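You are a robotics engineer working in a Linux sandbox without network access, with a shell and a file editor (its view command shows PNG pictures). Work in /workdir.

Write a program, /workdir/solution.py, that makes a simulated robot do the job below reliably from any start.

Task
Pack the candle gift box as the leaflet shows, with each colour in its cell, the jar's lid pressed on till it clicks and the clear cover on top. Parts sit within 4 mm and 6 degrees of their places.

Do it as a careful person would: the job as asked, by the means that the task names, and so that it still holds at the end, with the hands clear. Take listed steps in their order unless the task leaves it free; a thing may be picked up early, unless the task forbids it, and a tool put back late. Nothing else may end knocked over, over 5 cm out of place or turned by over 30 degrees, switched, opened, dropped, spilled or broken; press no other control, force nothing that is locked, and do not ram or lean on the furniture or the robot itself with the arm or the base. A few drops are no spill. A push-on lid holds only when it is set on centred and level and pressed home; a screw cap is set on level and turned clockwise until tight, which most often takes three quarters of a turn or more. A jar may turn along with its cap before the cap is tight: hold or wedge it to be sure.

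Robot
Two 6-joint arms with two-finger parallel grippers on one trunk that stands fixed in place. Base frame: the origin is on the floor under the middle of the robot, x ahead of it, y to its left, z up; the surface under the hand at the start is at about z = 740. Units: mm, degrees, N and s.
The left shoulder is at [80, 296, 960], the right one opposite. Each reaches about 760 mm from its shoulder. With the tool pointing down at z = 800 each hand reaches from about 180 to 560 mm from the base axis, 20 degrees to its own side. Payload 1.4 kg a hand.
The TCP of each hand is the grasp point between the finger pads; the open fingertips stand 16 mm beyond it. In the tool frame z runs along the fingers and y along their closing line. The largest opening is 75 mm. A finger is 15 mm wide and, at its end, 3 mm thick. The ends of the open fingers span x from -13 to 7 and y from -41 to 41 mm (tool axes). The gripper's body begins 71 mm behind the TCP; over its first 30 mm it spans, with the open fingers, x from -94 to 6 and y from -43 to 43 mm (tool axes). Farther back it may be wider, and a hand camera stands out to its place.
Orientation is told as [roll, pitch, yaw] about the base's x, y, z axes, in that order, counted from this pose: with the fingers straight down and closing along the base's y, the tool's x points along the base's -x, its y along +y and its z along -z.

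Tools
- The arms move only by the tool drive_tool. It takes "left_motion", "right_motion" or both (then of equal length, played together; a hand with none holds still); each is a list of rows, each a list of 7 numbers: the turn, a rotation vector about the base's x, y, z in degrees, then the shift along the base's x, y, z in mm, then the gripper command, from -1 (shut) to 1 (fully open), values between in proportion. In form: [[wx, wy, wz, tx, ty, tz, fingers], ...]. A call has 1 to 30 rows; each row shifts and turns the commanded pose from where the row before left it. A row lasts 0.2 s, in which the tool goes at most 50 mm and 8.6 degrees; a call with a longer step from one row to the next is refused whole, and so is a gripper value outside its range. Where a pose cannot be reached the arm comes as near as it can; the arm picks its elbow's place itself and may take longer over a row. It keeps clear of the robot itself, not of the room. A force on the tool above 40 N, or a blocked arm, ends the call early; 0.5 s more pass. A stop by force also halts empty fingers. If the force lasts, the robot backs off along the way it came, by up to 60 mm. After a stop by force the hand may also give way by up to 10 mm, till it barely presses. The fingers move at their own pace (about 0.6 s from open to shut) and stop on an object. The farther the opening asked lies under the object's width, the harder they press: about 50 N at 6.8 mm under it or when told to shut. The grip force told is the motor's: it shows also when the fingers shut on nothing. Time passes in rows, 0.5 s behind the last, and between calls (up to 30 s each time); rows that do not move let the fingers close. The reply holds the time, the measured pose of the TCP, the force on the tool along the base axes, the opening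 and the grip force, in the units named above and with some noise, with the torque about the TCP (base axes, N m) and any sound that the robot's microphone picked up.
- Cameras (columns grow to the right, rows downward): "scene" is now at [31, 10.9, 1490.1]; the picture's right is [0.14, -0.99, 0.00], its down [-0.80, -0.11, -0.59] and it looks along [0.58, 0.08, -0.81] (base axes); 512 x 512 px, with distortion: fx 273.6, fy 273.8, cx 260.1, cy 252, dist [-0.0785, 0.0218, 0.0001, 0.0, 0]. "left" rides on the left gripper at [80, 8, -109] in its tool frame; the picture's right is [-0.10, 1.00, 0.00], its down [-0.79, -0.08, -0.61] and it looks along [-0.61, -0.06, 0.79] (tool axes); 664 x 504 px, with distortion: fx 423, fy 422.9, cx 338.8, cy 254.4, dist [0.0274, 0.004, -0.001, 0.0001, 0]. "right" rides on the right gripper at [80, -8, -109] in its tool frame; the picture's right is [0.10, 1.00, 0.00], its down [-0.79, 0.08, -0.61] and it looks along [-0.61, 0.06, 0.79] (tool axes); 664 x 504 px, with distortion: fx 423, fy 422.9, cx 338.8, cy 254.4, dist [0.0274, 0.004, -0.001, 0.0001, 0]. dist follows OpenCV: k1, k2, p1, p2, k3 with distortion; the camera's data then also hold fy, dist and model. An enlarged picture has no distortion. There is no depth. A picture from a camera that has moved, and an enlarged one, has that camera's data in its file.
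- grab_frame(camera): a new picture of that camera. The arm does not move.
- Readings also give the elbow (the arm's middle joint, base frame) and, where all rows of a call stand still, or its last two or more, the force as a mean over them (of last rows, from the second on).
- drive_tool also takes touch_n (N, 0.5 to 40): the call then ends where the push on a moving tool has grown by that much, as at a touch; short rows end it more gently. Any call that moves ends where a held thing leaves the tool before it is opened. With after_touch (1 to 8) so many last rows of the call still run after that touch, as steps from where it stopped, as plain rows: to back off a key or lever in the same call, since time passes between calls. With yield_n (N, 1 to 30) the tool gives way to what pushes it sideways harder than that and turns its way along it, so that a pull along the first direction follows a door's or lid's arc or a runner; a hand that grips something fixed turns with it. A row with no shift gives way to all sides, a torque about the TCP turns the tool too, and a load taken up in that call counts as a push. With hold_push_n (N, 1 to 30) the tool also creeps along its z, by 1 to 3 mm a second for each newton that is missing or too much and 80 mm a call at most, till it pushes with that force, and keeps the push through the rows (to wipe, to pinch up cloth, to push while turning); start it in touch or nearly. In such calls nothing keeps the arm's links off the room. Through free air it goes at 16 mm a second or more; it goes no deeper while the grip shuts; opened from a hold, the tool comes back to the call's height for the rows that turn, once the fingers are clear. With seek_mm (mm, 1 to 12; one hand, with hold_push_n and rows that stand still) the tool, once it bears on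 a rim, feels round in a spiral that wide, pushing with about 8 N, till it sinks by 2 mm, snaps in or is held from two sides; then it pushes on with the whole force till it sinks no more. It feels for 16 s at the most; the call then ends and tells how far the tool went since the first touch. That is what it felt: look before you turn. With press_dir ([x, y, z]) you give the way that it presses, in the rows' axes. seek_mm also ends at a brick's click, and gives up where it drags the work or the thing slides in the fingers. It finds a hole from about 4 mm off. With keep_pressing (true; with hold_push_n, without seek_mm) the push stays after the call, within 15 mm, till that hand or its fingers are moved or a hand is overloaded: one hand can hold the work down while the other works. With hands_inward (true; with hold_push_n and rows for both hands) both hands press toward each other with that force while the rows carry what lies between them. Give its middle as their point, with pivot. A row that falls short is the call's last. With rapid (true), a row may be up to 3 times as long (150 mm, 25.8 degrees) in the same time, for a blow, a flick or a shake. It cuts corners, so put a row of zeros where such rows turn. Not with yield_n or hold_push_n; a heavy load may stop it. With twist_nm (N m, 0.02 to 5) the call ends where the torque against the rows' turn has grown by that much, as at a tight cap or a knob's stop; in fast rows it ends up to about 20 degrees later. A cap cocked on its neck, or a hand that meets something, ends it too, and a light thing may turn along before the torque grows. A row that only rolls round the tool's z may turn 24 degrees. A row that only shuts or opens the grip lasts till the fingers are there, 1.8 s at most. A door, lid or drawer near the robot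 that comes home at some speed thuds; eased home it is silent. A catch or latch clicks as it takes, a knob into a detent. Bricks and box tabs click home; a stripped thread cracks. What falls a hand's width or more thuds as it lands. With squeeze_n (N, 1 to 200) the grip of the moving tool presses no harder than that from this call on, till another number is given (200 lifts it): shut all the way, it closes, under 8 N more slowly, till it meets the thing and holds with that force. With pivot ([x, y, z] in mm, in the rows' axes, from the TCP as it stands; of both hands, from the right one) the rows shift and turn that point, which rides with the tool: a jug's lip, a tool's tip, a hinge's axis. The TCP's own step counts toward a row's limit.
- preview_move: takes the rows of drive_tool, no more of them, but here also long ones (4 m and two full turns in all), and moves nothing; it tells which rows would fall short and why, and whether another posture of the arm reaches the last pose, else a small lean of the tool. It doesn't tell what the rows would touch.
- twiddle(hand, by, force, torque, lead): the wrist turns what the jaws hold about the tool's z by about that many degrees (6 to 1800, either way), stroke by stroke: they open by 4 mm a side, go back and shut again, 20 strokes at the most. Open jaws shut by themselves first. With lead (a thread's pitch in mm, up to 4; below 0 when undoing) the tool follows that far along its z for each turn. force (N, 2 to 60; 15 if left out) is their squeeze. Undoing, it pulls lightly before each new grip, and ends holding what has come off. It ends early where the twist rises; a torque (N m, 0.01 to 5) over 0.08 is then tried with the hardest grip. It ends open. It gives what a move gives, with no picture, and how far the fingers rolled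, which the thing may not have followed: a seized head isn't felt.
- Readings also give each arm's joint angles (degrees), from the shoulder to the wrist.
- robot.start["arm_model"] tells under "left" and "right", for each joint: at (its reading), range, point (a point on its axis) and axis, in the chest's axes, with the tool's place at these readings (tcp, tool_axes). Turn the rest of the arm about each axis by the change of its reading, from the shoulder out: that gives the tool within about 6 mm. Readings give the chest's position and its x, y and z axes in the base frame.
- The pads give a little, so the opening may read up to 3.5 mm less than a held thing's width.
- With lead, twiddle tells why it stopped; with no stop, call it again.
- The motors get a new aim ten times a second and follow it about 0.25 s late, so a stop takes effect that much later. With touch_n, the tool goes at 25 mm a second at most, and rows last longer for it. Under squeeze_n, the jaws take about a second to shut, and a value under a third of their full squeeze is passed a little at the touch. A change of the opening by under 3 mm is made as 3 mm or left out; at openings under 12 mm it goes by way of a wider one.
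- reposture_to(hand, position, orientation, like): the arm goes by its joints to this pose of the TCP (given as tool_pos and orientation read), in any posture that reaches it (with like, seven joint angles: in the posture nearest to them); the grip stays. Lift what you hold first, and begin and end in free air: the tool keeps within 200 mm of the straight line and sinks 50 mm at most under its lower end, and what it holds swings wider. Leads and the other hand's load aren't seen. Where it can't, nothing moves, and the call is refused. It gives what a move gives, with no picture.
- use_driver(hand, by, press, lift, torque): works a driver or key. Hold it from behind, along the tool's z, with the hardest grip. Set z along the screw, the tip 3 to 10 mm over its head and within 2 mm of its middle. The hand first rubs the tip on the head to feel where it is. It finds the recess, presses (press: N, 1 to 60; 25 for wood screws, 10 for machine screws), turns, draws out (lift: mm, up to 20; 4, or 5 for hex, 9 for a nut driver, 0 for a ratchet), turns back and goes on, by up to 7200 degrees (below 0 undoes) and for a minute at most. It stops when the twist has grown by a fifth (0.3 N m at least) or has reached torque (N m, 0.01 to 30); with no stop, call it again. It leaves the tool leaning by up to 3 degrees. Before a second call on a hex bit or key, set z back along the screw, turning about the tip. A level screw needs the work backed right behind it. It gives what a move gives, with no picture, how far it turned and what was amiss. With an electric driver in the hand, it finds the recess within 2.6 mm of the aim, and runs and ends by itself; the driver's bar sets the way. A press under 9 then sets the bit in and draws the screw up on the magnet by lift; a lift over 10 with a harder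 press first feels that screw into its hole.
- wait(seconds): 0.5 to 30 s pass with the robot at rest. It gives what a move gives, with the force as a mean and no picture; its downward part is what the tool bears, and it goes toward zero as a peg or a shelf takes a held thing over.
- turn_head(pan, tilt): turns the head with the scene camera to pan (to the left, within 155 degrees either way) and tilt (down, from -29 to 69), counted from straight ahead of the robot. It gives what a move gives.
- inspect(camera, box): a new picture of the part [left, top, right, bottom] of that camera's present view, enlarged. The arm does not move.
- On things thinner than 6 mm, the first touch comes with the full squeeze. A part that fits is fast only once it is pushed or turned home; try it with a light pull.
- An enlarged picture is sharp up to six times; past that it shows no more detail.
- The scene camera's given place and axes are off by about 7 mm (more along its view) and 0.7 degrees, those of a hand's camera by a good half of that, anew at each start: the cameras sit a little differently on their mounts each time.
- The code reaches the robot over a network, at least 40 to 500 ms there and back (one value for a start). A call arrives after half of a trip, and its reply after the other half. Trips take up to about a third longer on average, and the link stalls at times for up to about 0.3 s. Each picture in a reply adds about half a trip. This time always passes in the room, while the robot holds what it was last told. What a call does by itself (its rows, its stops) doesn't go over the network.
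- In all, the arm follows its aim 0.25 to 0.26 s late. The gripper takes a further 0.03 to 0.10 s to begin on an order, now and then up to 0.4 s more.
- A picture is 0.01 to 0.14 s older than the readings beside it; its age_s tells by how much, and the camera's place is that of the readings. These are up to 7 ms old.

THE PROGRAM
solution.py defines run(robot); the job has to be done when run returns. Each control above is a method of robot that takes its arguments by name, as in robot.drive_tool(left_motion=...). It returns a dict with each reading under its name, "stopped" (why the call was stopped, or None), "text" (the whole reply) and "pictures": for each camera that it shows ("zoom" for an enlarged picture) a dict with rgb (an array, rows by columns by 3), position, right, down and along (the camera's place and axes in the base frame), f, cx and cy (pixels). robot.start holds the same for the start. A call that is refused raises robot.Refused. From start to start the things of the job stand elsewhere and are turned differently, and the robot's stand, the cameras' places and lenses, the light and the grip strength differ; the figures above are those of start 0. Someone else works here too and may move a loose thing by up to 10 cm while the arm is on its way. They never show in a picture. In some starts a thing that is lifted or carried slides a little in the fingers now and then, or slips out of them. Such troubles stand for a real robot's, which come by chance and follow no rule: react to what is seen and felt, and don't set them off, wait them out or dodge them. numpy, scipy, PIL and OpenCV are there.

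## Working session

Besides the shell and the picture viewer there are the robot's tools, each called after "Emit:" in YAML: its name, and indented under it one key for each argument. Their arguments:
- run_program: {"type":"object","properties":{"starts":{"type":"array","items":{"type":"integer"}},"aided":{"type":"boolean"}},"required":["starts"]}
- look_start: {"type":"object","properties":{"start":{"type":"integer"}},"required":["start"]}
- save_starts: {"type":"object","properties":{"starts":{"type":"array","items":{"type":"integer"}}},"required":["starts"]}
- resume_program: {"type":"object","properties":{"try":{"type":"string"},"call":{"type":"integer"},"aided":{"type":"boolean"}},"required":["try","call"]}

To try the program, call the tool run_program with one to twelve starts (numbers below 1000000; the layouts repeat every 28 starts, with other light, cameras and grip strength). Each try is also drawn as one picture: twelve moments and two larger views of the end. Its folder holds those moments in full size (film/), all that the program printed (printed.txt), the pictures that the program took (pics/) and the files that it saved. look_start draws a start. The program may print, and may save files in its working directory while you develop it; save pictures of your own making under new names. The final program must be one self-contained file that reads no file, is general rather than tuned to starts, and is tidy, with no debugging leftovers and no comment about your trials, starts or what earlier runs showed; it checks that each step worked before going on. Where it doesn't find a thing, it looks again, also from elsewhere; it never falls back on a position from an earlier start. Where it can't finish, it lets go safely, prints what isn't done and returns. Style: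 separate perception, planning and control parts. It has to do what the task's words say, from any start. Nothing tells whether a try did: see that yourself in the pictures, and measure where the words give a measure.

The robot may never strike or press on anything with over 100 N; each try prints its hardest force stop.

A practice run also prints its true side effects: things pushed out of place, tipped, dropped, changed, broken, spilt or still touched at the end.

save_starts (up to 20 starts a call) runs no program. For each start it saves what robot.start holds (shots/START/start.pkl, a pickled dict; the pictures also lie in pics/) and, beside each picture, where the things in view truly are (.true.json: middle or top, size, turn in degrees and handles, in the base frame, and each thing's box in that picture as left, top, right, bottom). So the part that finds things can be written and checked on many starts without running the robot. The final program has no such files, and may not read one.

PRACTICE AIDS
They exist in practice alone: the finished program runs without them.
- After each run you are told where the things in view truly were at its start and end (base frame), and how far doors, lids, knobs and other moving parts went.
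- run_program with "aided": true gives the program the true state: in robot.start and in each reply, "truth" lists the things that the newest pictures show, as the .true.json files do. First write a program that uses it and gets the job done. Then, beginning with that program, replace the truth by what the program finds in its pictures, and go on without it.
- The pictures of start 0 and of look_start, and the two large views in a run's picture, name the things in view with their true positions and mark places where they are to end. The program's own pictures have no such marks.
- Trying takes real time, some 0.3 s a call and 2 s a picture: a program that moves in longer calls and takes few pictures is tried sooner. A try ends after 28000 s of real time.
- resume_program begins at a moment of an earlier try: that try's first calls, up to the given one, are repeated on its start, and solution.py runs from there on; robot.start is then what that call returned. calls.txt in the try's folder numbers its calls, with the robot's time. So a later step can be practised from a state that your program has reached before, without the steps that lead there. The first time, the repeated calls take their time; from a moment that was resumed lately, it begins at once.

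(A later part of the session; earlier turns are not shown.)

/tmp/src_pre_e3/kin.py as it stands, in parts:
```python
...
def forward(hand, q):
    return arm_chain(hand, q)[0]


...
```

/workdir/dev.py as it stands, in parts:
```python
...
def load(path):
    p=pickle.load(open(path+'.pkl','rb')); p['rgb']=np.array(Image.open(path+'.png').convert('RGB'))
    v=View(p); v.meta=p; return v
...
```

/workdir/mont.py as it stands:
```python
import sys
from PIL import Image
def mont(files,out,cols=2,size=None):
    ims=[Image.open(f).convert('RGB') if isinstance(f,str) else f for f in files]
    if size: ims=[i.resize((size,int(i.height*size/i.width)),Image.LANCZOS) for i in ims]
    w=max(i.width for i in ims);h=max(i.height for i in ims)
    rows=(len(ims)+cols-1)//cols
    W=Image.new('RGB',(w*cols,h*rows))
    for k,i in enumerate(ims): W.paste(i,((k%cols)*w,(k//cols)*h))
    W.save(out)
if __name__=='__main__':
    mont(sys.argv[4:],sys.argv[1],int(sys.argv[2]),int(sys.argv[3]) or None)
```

View /tmp/m.png

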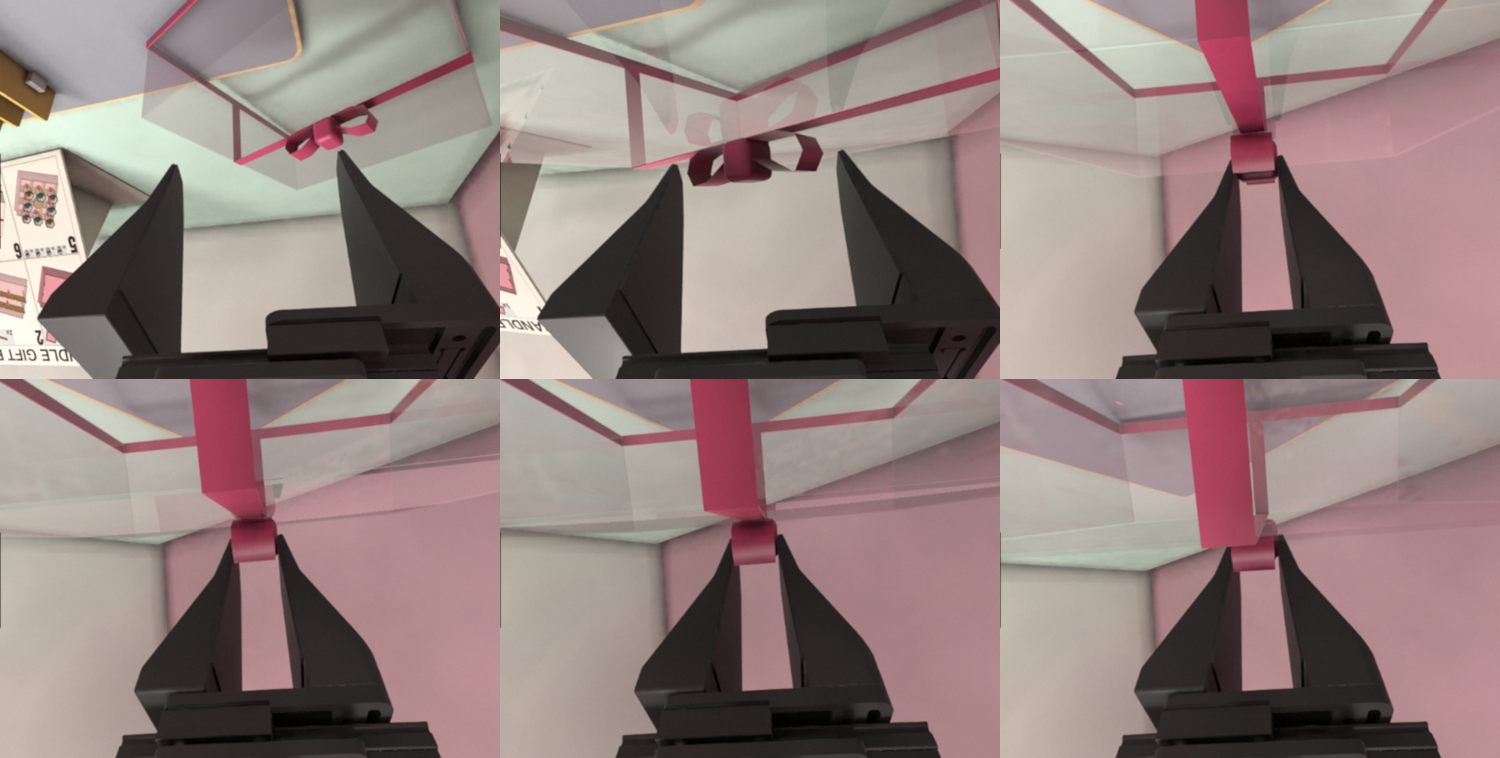

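```bash
cd /workdir; python3 - <<'E'
import pickle,numpy as np,sys
sys.path.insert(0,'src')
from kin import *
np.set_printoptions(precision=1,suppress=True,linewidth=200)
for s in (76,48):
    P=pickle.load(open(f'runs/034_start{s}/plays.pkl','rb'))
    print('==',s,len(P))
    for p in P[-8:]:
        print(p['hand'],p['tag'],'%.0f'%p['clock'],'w',p['w'],'q0',p['q0'],'q',p['q'],'tool',forward(p['hand'],p['q'])[:3,3],len(p['aims']),'F',p['F'])
P=pickle.load(open(f'runs/034_start103/plays.pkl','rb'))
for p in P:
    if 110<p['clock']<135: print('%.0f'%p['clock'],'w',p['w'],'aim',p['aims'][-1],'q',p['q'],'tool',forward(p['hand'],p['q'])[:3,3],len(p['aims']),'F',p['F'])
E
grep -n "gripped" runs/03[0-2]_start{20,48,76}/log.txt 2>/dev/null | tail -0; for d in runs/0[23]*_start{20,48,76,19,47,75}; do [ -f $d/log.txt ] && { echo == $d; awk '/^LEG [0-9]+ cover/{f=1} f' $d/log.txt | grep -E "^LEG|gripped|load|TROUBLE" | cut -c1-130; }; done; python3 mont.py /tmp/m.png 3 500 runs/034_start103/v017*.png runs/034_start103/v018*.png runs/034_start103/v023*.png runs/034_start103/v024*.png runs/034_start103/film/04*.png runs/034_start103/film/05*.png
```

```text
== 76 146
left cover_again 403 w 19.1 q0 [ -5.   19.3 120.8   2.1 127.   40.4] q [ -5.   19.5 120.5   2.3 127.1  40.7] tool [473.6 414.  862.1] 5 F [-0.3  0.6  8.3]
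left cover_again 405 w 19.1 q0 [ -5.   19.5 120.5   2.3 127.1  40.7] q [ -5.2  19.5 120.5   2.3 127.1  40.6] tool [473.  415.6 862.1] 5 F [ 0.9 -1.3  6. ]
left cover_again 408 w 19.1 q0 [ -5.2  19.5 120.5   2.3 127.1  40.6] q [ -5.1  18.8 124.   -3.8 127.5  39. ] tool [472.8 416.3 860.7] 10 F [-3.4 -0.8 12.9]
left cover_again 413 w 19.1 q0 [ -5.1  18.8 124.   -3.8 127.5  39. ] q [-15.4  32.   82.5  55.2  87.5 -11.9] tool [453.2 410.5 892.9] 19 F [ 0.8 -0.3 -2.2]
left cover_again 416 w 19.1 q0 [-15.4  32.   82.5  55.2  87.5 -11.9] q [-15.3  30.5  85.2  53.2  87.3 -12.3] tool [450.  408.5 890.8] 10 F [-2.  -1.   1.4]
left cover_again 418 w 33.0 q0 [-15.3  30.5  85.2  53.2  87.3 -12.3] q [-15.5  30.5  85.2  53.1  87.2 -12.3] tool [450.1 409.3 890.9] 3 F [-3.3 -1.2  0.2]
left cover_again 420 w 33.0 q0 [-15.5  30.5  85.2  53.1  87.2 -12.3] q [-15.3  30.4  77.5  65.3  87.3 -12.1] tool [436.8 404.3 925.6] 9 F [-0.1  0.1  0.5]
left cover_again 425 w 33.0 q0 [-15.3  30.4  77.5  65.3  87.3 -12.1] q [-24.  -21.7  82.5  66.4  95.1   3.7] tool [ 303.1  421.6 1197.1] 17 F [-1.3  0.  -1.3]
== 48 147
left cover_again 348 w 19.0 q0 [ -4.5  18.9 122.9  -1.6 128.1  39.2] q [ -4.4  19.  122.4  -0.9 128.2  39.6] tool [473.  413.  862.2] 5 F [-4.  -0.3  7. ]
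left cover_again 350 w 19.0 q0 [ -4.4  19.  122.4  -0.9 128.2  39.6] q [ -4.4  19.1 122.3  -0.8 128.2  39.7] tool [473.3 413.1 862.2] 5 F [-0.9  0.   3.9]
left cover_again 353 w 19.0 q0 [ -4.4  19.1 122.3  -0.8 128.2  39.7] q [ -4.5  18.9 125.4  -6.5 128.4  37.7] tool [472.5 415.  859.2] 10 F [-2.1 -1.5 11.5]
left cover_again 358 w 19.0 q0 [ -4.5  18.9 125.4  -6.5 128.4  37.7] q [-15.7  31.3  81.5  55.4  86.7 -13.1] tool [458.3 412.  902.2] 20 F [-0.9 -0.3 -1.8]
left cover_again 360 w 19.0 q0 [-15.7  31.3  81.5  55.4  86.7 -13.1] q [-15.7  31.3  83.9  52.2  85.6 -14.1] tool [460.4 410.6 891.5] 8 F [ 0.1  0.  -0.2]
left cover_again 361 w 33.0 q0 [-15.7  31.3  83.9  52.2  85.6 -14.1] q [-15.7  31.3  83.9  52.3  85.7 -13.8] tool [460.1 410.2 891.6] 3 F [ 0.3 -0.1 -1.1]
left cover_again 364 w 33.0 q0 [-15.7  31.3  83.9  52.3  85.7 -13.8] q [-15.6  31.2  74.9  64.   85.6 -13.4] tool [453.7 407.  931.1] 9 F [2.1 0.4 0.7]
left cover_again 368 w 33.0 q0 [-15.6  31.2  74.9  64.   85.6 -13.4] q [-24.3 -21.6  81.3  66.4  94.6   4. ] tool [ 303.7  421.4 1204.1] 17 F [-0.4 -0.7  0.6]
112 w 73.1 aim [-23.9 -22.   79.9  63.9  95.1   3. ] q [-24.2 -22.3  80.4  63.9  94.6   2.8] tool [ 307.3  423.6 1220.4] 2 F [-0.1 -0.8 -1.7]
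118 w 73.1 aim [  5.3  52.2  66.6  67.8 140.3 -81.1] q [  5.3  52.1  66.   68.5 139.9 -81. ] tool [521.2 413.1 913.2] 27 F [-0.6 -0.8  0.2]
122 w 73.1 aim [  5.4  56.2  70.4  60.4 142.  -80.9] q [  5.4  56.2  70.7  60.5 141.4 -80.9] tool [518.5 414.7 865.9] 9 F [-2.9  0.8  1.1]
124 w 73.1 aim [  5.4  58.4  71.3  57.3 142.1 -80.9] q [  5.5  56.4  71.5  59.1 143.1 -80.9] tool [519.7 415.2 865.5] 8 F [-3.   0.9  6.3]
127 w 73.1 aim [  5.5  58.6  71.4  57.  142.2 -80.9] q [  5.5  56.5  71.4  59.1 143.1 -80.9] tool [519.8 415.3 865.4] 8 F [-2.5 -0.6  6.7]
129 w 73.1 aim [  5.5  58.7  71.3  57.  142.  -80.9] q [  5.6  56.6  71.2  59.3 143.1 -80.9] tool [520.3 414.5 865.6] 8 F [-2.8 -0.9  7.6]
132 w 73.1 aim [  5.5  58.8  71.1  57.2 141.9 -80.9] q [  5.6  56.8  70.8  59.6 143.1 -80.8] tool [520.6 414.5 865.7] 8 F [-7.9  1.   6. ]
134 w 73.1 aim [  5.5  59.1  70.8  57.6 141.7 -80.8] q [  5.5  56.9  70.5  59.9 143.1 -80.9] tool [520.7 415.6 865.7] 8 F [-5.1  0.3  6.4]
== runs/027_start20
== runs/028_start20
LEG 873 cover left cost 33 [658.97 536.85 776.27] -> [528.94  59.02 753.  ] [ 0.78 -0.2  -0.59]
   gripped 41.8 [ 0.91  1.32  0.19 -1.03  0.16 -0.27]
TROUBLE the cover was not caught
TROUBLE the part for the next place cannot be found or reached
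TROUBLE the part for the next place cannot be found or reached
TROUBLE the part for the next place cannot be found or reached
TROUBLE the part for the next place cannot be found or reached
TROUBLE the part for the next place cannot be found or reached
TROUBLE the part for the next place cannot be found or reached
TROUBLE the part for the next place cannot be found or reached
TROUBLE the part for the next place cannot be found or reached
TROUBLE the part for the next place cannot be found or reached
TROUBLE the part for the next place cannot be found or reached
== runs/029_start20
LEG 873 cover left cost 55 [659.01 536.84 776.32] -> [524.28 407.64 749.  ] [ 0.78 -0.2  -0.59]
   gripped 41.3 [ 0.86  1.37  0.82 -0.44  0.53  0.31]
   load v006 None score 25 share 0.13 surprise 0.9 [ 0.17  5.16  0.13 -1.31 -0.01 -0.75]
LEG 911 cover left cost 16 [517.28 420.45 781.99] -> [528.94  59.03 753.  ] [ 0.35 -0.36 -0.87]
   gripped 19.2 [-0.05 -0.12  0.01  0.67 -1.02  0.49]
   load v012 v013 score 189 share 0.53 surprise 1.0 [-0.12 -0.09  0.37 -0.09 -0.34 -0.17]
   load v014 v015 score 199 share 0.58 surprise 0.6 [-0.03 -0.19  0.1   0.79 -0.09 -0.63]
== runs/030_start48
LEG 835 cover left cost 124 [650.24 561.04 776.04] -> [519.29 427.68 749.  ] [ 0.72 -0.16 -0.67]
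   gripped 22.4 [ 0.96  0.62  1.1  -1.81 -0.61 -1.38]
   load v162 None score 20 share 0.11 surprise 2.4 [-0.04 -1.26  0.34  6.97 -0.03  3.08]
LEG 959 cover left cost 16 [524.   427.63 785.  ] -> [538.74  78.55 753.  ] [ 0.4   0.32 -0.86]
   gripped 19.4 [-0.75  0.18 -0.1  -0.66 -0.11  0.27]
   load v168 v169 score 165 share 0.47 surprise 1.4 [ 0.24 -0.22  0.35  1.45 -0.38 -0.79]
   load v170 v171 score 201 share 0.59 surprise 0.6 [ 0.19 -0.29 -0.13  0.39  0.11 -1.03]
== runs/034_start48
LEG 42 cover left cost 119 [649.45 560.38 776.79] -> [519.3 427.7 749. ] [ 0.72 -0.16 -0.67]
   gripped 24.0 [ 0.54  1.37  0.66 -1.77  0.17 -0.86]
   load v019 None score 18 share 0.10 surprise 2.0 [ -0.06 -20.19   0.53  -0.86  -0.05   9.41]
TROUBLE the cover does not go into its place
   load v023 None score 18 share 0.10 surprise 0.4 [-0.03 11.23  0.17 -2.77  0.   -1.4 ]
TROUBLE the cover does not go into its place
   load v027 None score 22 share 0.13 surprise 0.5 [-0.15  8.33  0.82 -3.04  0.    0.99]
TROUBLE the cover does not go into its place
   load v031 None score 27 share 0.15 surprise 0.5 [-0.01 -3.75 -0.53  1.16  0.01  0.82]
TROUBLE the cover does not go into its place
   load v035 None score 25 share 0.13 surprise 0.7 [ 0.06 -4.51 -0.69  0.51 -0.01  0.14]
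TROUBLE the cover does not go into its place
   load v039 None score 29 share 0.16 surprise 0.9 [ 0.06 -5.06 -0.8  -0.84  0.   -0.45]
TROUBLE the cover does not go into its place
TROUBLE the cover does not go into its place
   load v043 None score 31 share 0.16 surprise 2.0 [ 0.08 -6.53 -0.87 -3.37  0.01 -1.99]
TROUBLE the cover does not go into its place
== runs/032_start76
LEG 1458 cover left cost 126 [655.1  543.44 776.69] -> [521.78 413.41 749.  ] [ 0.72 -0.18 -0.67]
   gripped 24.1 [ 0.72 -0.78  0.59 -0.19  1.1  -1.97]
TROUBLE the left hand was stopped: stopped in row 6 (left hand): the held thing left the tool; the commanded pose is now the measu
TROUBLE the cover slipped out
LEG 1548 cover left cost 105 [669.81 547.59 778.09] -> [521.78 413.41 749.  ] [ 0.78 -0.2  -0.59]
   gripped 22.3 [-0.58 -0.02 -0.06 -0.62 -1.51 -1.32]
   load v225 None score 13 share 0.07 surprise 0.3 [-0.1  -6.88  0.37 -2.94  0.02  2.75]
LEG 1597 cover left cost 16 [530.64 413.35 788.32] -> [532.21  63.83 753.  ] [ 0.49  0.1  -0.86]
   gripped 19.2 [-0.15 -0.27  0.29  0.51 -0.25  0.85]
   load v231 v232 score 229 share 0.65 surprise 0.8 [-0.33  0.13  0.31 -0.01 -0.39 -0.34]
   load v233 v234 score 210 share 0.64 surprise 0.9 [ 0.03  0.17  0.09 -0.36 -0.03  0.36]
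== runs/034_start76
LEG 50 cover left cost 121 [654.21 542.69 777.47] -> [521.77 413.4  749.  ] [ 0.72 -0.18 -0.67]
   gripped 19.3 [-1.21 -0.4   0.36 -2.14 -0.17 -1.75]
   load v019 None score 27 share 0.14 surprise 1.5 [ 0.12 -0.48 -1.    5.11 -0.03  2.16]
TROUBLE the cover does not go into its place
   load v023 None score 28 share 0.15 surprise 0.7 [-0.02 -4.16 -0.27  2.05 -0.    1.04]
TROUBLE the cover does not go into its place
   load v027 None score 28 share 0.15 surprise 0.7 [-0.01 -3.17 -0.77  2.23  0.01  1.62]
TROUBLE the cover does not go into its place
   load v031 None score 31 share 0.16 surprise 0.6 [ 0.05 -3.51 -0.63  1.74 -0.01  0.81]
TROUBLE the cover does not go into its place
   load v035 None score 31 share 0.16 surprise 2.8 [ 0.23 -1.18 -2.87 -0.46  0.02 -0.24]
TROUBLE the cover does not go into its place
   load v039 None score 32 share 0.16 surprise 1.6 [ 0.05 -5.69 -0.79 -3.25  0.02 -1.79]
TROUBLE the cover does not go into its place
TROUBLE the cover does not go into its place
   load v043 None score 32 share 0.16 surprise 3.6 [ 0.06 -7.63 -1.01 -5.75  0.03 -3.32]
TROUBLE the cover does not go into its place
== runs/021_start19
== runs/022_start19
LEG 688 cover left cost 30 [687.27 445.64 780.59] -> [552.61  61.31 753.  ] [ 0.72  0.06 -0.69]
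   gripped 19.4 [ 0.15  0.51 -0.02 -0.33 -0.06 -0.23]
   load v153 v154 score 149 share 0.42 surprise 2.4 [-0.3  -0.37  0.42  1.52 -0.31 -1.86]
   load v155 v156 score 179 share 0.55 surprise 0.6 [ 0.07  0.11  0.25  0.74 -0.23 -0.66]
== runs/034_start19
LEG 40 cover left cost 122 [686.76 445.65 780.97] -> [521.85 407.54 749.  ] [ 0.72  0.05 -0.69]
   gripped 19.1 [-0.81  0.09 -0.14 -0.05 -1.53 -1.32]
   load v019 None score 71 share 0.51 surprise 0.3 [ 0.34 -0.25 -0.55 -0.36 -0.02 -0.31]
LEG 102 cover left cost 66 [519.43 405.78 785.  ] -> [587.32  57.13 753.  ] [ 0.    0.74 -0.67]
   gripped 0.0 [ -1.16  -0.33  -0.03  -2.15  -0.3  -18.74]
TROUBLE the cover was not caught
LEG 157 cover left cost 76 [520.77 406.09 785.  ] -> [587.4   57.17 753.  ] [ 0.    0.74 -0.67]
TROUBLE the hand does not see the cover where it was
LEG 172 cover left cost 69 [563.68 438.79 785.  ] -> [587.5   57.16 753.  ] [-0.    0.74 -0.67]
   gripped 19.1 [ -0.45  -0.47   0.31  -0.78   4.9  -11.63]
   load v034 v035 score 127 share 0.34 surprise 0.9 [ 0.28 -0.63  0.48  0.4  -0.07 -0.6 ]
TROUBLE the cover has shifted in the fingers
   load v039 None score 134 share 0.69 surprise 4.6 [-1.86  3.18 -1.53 -0.59  0.28  1.84]
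LEG 263 cover left cost 67 [526.77 407.96 785.  ] -> [588.53  55.86 753.  ] [ 0.    0.74 -0.67]
   gripped 0.0 [ -1.2   -0.01  -0.24  -2.27  -0.07 -18.86]
TROUBLE the cover was not caught
TROUBLE the cover was not caught
== runs/023_start47
LEG 1042 cover left cost 30 [673.91 455.96 780.05] -> [532.72  69.21 753.  ] [ 0.79  0.06 -0.61]
   gripped 19.2 [-0.77 -0.41 -1.14  0.4  -0.84 -0.89]
TROUBLE the left hand was stopped: stopped in row 8 (left hand): the held thing left the tool; the commanded pose is now the measu
TROUBLE the cover slipped out
LEG 1232 cover left cost 25 [650.76 380.28 785.  ] -> [532.72  69.21 753.  ] [ 0.67 -0.13 -0.73]
   gripped 19.2 [ 0.11  0.06 -0.33 -0.84  0.47  0.65]
   load v163 v164 score 168 share 0.49 surprise 5.8 [-0.31 -0.95  0.05  1.56 -0.42  2.75]
   load v165 v166 score 181 share 0.57 surprise 1.3 [-0.06  0.08 -0.03  1.06  0.12 -1.42]
== runs/034_start47
LEG 50 cover left cost 125 [673.88 456.51 780.82] -> [508.41 418.75 749.  ] [ 0.72  0.05 -0.69]
   gripped 18.9 [-0.61 -0.16 -0.1  -0.01 -0.15 -0.93]
   load v019 None score 62 share 0.48 surprise 0.8 [ 0.36  0.03 -0.34  1.22  0.08  1.07]
LEG 128 cover left cost 68 [506.86 416.35 785.  ] -> [572.86  67.99 753.  ] [ 0.01  0.74 -0.67]
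   gripped 0.0 [ -1.15  -0.21  -0.44  -2.24  -0.64 -18.54]
TROUBLE the cover was not caught
LEG 195 cover left cost 78 [508.82 416.69 785.  ] -> [573.12  68.05 753.  ] [ 0.    0.74 -0.67]
   gripped 18.9 [ -0.13   0.21  -0.66  -3.19   3.34 -13.22]
   load v030 v031 score 193 share 0.51 surprise 2.5 [-0.29  0.97  0.58  1.84 -0.51  0.17]
   load v032 v033 score 211 share 0.55 surprise 0.3 [ 0.26  0.49  0.16 -0.22 -0.16  0.07]
== runs/031_start75
LEG 744 cover left cost 30 [685.24 456.31 780.78] -> [550.59  71.78 753.  ] [ 0.79  0.06 -0.61]
   gripped 19.4 [ 0.28 -0.57 -0.02  0.19 -0.57  1.23]
   load v148 v149 score 174 share 0.49 surprise 0.8 [-0.53  0.1   0.75  0.05 -0.36  0.  ]
   load v150 v151 score 193 share 0.60 surprise 1.1 [ 0.18 -0.44 -0.33  0.46  0.23 -1.64]
== runs/034_start75
LEG 40 cover left cost 122 [684.73 454.27 780.64] -> [519.38 416.54 749.  ] [ 0.72  0.05 -0.69]
   gripped 19.0 [-0.75 -0.25 -0.02  0.48 -0.24 -0.72]
   load v019 None score 50 share 0.37 surprise 0.2 [ 0.34 -0.13 -0.41 -0.08 -0.02 -0.07]
LEG 104 cover left cost 65 [515.81 415.95 785.  ] -> [583.19  66.14 753.  ] [ 0.01  0.74 -0.67]
   gripped 0.0 [ -0.9    0.57  -0.85  -3.07   2.9  -14.7 ]
TROUBLE the cover was not caught
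LEG 161 cover left cost 76 [518.24 418.77 785.  ] -> [583.26  66.23 753.  ] [ 0.01  0.74 -0.67]
   gripped 0.0 [ -1.33  -0.48  -0.01  -1.81  -0.55 -19.16]
TROUBLE the cover was not caught
LEG 216 cover left cost 86 [519.6 419.3 785. ] -> [583.41  66.3  753.  ] [ 0.01  0.74 -0.67]
   gripped 0.0 [ -0.92  -0.41   0.    -0.48   0.04 -18.43]
TROUBLE the cover was not caught
LEG 270 cover left cost 97 [521.82 419.88 785.  ] -> [583.69  66.36 753.  ] [ 0.    0.74 -0.67]
   gripped 19.0 [  0.16  -0.52   0.17  -2.43   5.06 -10.7 ]
   load v040 v041 score 136 share 0.36 surprise 0.7 [ 0.31 -0.29  0.48  0.16 -0.07 -1.08]
TROUBLE the cover has shifted in the fingers
   load v045 None score 133 share 0.67 surprise 1.2 [ 0.07  1.01 -0.11  1.46  0.18  0.85]
TROUBLE the parts do not stay in their places
```

View /tmp/m.png

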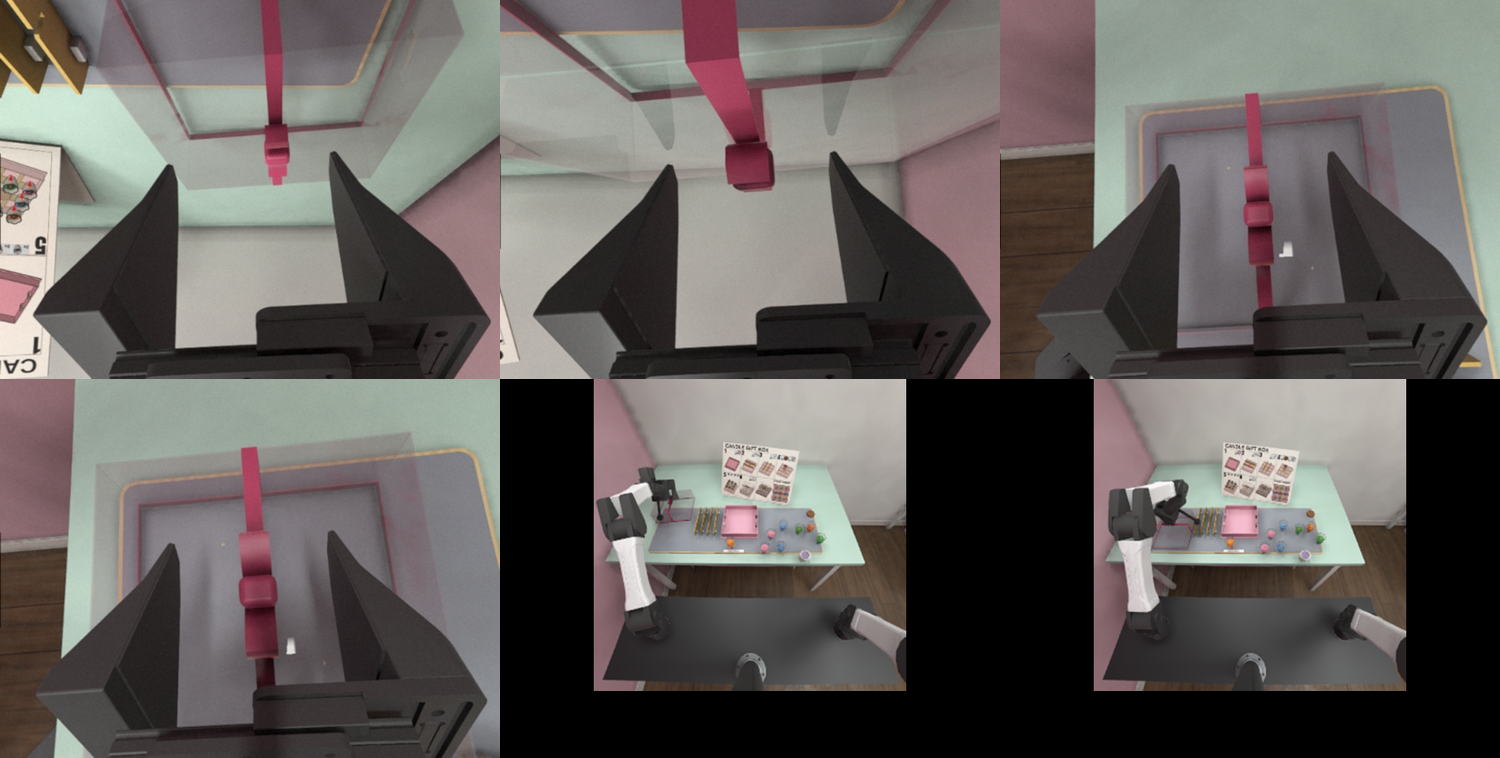

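```bash
cd /workdir; cat dev.py; cat mkresume.py; grep -n "KNOT_TOP\|\"cover\"" src/models.py | head -20; tail -12 runs/034_start76/calls.txt | cut -c1-220; tail -10 runs/034_start48/calls.txt | cut -c1-220; ls runs/029_start20/v006* runs/030_start48/v162* runs/032_start76/v225*
```

```text
import sys,pickle,glob,os
sys.path.insert(0,'/workdir/src')
from vis import *
from PIL import Image
from mont import mont
np.set_printoptions(precision=2,suppress=True,linewidth=160)
def load(path):
    p=pickle.load(open(path+'.pkl','rb')); p['rgb']=np.array(Image.open(path+'.png').convert('RGB'))
    v=View(p); v.meta=p; return v
def darkmask(v):
    im=cv2.GaussianBlur(v.rgb,(0,0),1.5).astype(int)
    m=((im.max(2)<75)&(im.max(2)-im.min(2)<30)).astype(np.uint8)
    m=cv2.morphologyEx(m,cv2.MORPH_OPEN,np.ones((5,5),np.uint8))
    v.blocked=cv2.dilate(m,np.ones((9,9),np.uint8))>0
def draw(v,items,scale=1,crop=None):
    im=cv2.resize(v.rgb,None,fx=scale,fy=scale,interpolation=cv2.INTER_CUBIC)
    for px,col in items:
        for p in np.atleast_2d(px):
            if np.abs(p).max()<5000: cv2.circle(im,tuple(np.rint(((p+.5)*scale-.5)*8).astype(int)),8,col,-1,cv2.LINE_AA,3)
    if crop: im=im[crop[1]*scale:crop[3]*scale,crop[0]*scale:crop[2]*scale]
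    return Image.fromarray(im)
def toolread(st,h): return pose(Rotation.from_euler('xyz',st[h+'_orientation'],degrees=True).as_matrix()@TOOL_DOWN,st[h+'_tool_pos'])
from track import *
def tracker_of(v,h):
    t=HandTracker(h); a=v.meta['arms'][h]; t.x=a['x'].copy(); t.cov=a['cov'].copy(); return t,a
def handcam(v,learn=True):
    h=v.meta['cam']; t,a=tracker_of(v,h); t.block_hand(v,a['opening'])
    box=(v.meta.get('extra') or {}).get('box')
    if learn and box is not None: v.fit=t.learn_pose(v,a['q'],[(box_edges,box)])
    v.tracker=t; v.tool=t.tool(a['q']); return t.camera(a['q'])
def truth(v,key): return [t for t in v.meta['truth'] if key in t['name']]
def show(sight,x,scale=2,pad=25,found=True):
    rows,px,_,_=sight.lay_out(x)
    lo=np.maximum(px.min(0)-pad,0).astype(int); hi=(px.max(0)+pad).astype(int)
    return draw(sight.view,[(px,(0,255,255))]+([(sight.found,(255,0,0))] if found else []),scale,(*lo,*hi))
def tiles(ims,out,cols,size=400):
    res=[]
    for im in ims:
        s=size/max(im.size); res.append(im.resize((int(im.width*s),int(im.height*s)),Image.LANCZOS))
    mont(res,out,cols)
def scene_of(v):
    """a Scene as it was when the picture was taken"""
    import scene as S
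    st=v.meta['scene']; sc=S.Scene(None)
    for k in ('box','board','leaflet','error','balance','scheme'): setattr(sc,k,st[k])
    sc.stock=st.get('stock',sc.stock)
    sc.parts=[Part(k,p.copy(),c) for k,c,p in st['parts']]
    if v.meta['cam']=='scene': v.camera=nudged(v.told,sc.error)
    sc.views=[v]
    return sc
def pic(run,n):
    import glob
    return load(glob.glob('/workdir/runs/%s/v%03d_*.pkl'%(run,n))[0][:-4])
"""python3 mkresume.py RUN PIC [origin_pic]: builds a dev solution.py that restores the program's state saved with that picture"""
import sys,pickle,base64,glob,subprocess
def meta(n): return pickle.load(open(glob.glob('/workdir/runs/%s/v%03d_*.pkl'%(sys.argv[1],int(n)))[0],'rb'))
m=meta(sys.argv[2]); st=dict(arms=m['arms'],scene=m['scene'],before=meta(sys.argv[3])['scene']['parts'] if len(sys.argv)>3 else None)
open('src/resume.py','w').write('''
import base64
STATE=pickle.loads(base64.b64decode(%r))
def _prepare(self):
    sc,st=self.scene,STATE['scene']
    for k in ('box','board','leaflet','error','balance','scheme','stock'): setattr(sc,k,st[k])
    sc.parts=[Part(k,p.copy(),c) for k,c,p in st['parts']]
    sc.look()
    for h,arm in self.arms.items():
        a=STATE['arms'][h]; arm.tracker.x,arm.tracker.cov,arm.calibrated=a['x'],a['cov'],True
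        if a['load']:
            kind,colour,held=a['load']; arm.fingers=-1.0
            origin=[p for k,c,p in STATE['before'] if (k,c)==(kind,colour) and all(norm((p-o.pose)[:3,3])>5 for o in sc.parts)][0]
            arm.load=Load(Part(kind,origin,colour),held); sc.lifted=arm.load.part; arm.lag.take_on(GRIPS[kind].mass)
            now=arm.tool@held
            arm.aim_at(min([pl.pose@t for step in leaflet_steps(sc) for pl in step if (pl.kind,pl.colour)==(kind,colour) for t in turns_of(arm.load.part)],key=lambda p:norm(gap(p,now))))
        arm.reset_aim()
    for arm in self.arms.values():
        if arm.load: self.attempt(arm.place); self.attempt(arm.back_off)
    self.look_round()
Job.prepare=_prepare
LIMIT=%s
_left=Job.places_left
def _limited(self):
    left=_left(self)
    if not hasattr(self,'n0'): self.n0=len(left)
    return left if len(left)>self.n0-LIMIT else []
Job.places_left=_limited
'''%(base64.b64encode(pickle.dumps(st)),sys.argv[4] if len(sys.argv)>4 else 1))
subprocess.run(['python3','build.py','resume'])
13:KNOT_TOP, LID_SEAT = 90.0, 42.0
17:         "tulip": (22.0, 22.0, 54.0), "cover": (94.0, 100.0, 72.0)}
163:    return edges.without_hidden(eye, [[[-37, -10, 72], [37, 10, KNOT_TOP]]])
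211:        models = {"jar": jar_edges, "lid": lid_edges, "closed jar": closed_jar_edges, "cover": cover_edges}
182 395.4 s drive_tool
183 397.3 s drive_tool
184 399.2 s drive_tool
185 401.1 s drive_tool
186 403.2 s drive_tool
187 405.1 s drive_tool
188 408.1 s drive_tool
189 413.1 s drive_tool
190 416.0 s drive_tool
191 417.5 s drive_tool
192 420.2 s drive_tool
193 424.6 s drive_tool
185 345.1 s drive_tool
186 346.7 s drive_tool
187 348.4 s drive_tool
188 350.0 s drive_tool
189 352.6 s drive_tool
190 357.5 s drive_tool
191 359.8 s drive_tool
192 361.3 s drive_tool
193 363.8 s drive_tool
194 367.8 s drive_tool
runs/029_start20/v006_l_cover_place.pkl
runs/029_start20/v006_l_cover_place.png
runs/030_start48/v162_l_cover_place.pkl
runs/030_start48/v162_l_cover_place.png
runs/032_start76/v225_l_cover_place.pkl
runs/032_start76/v225_l_cover_place.png
```

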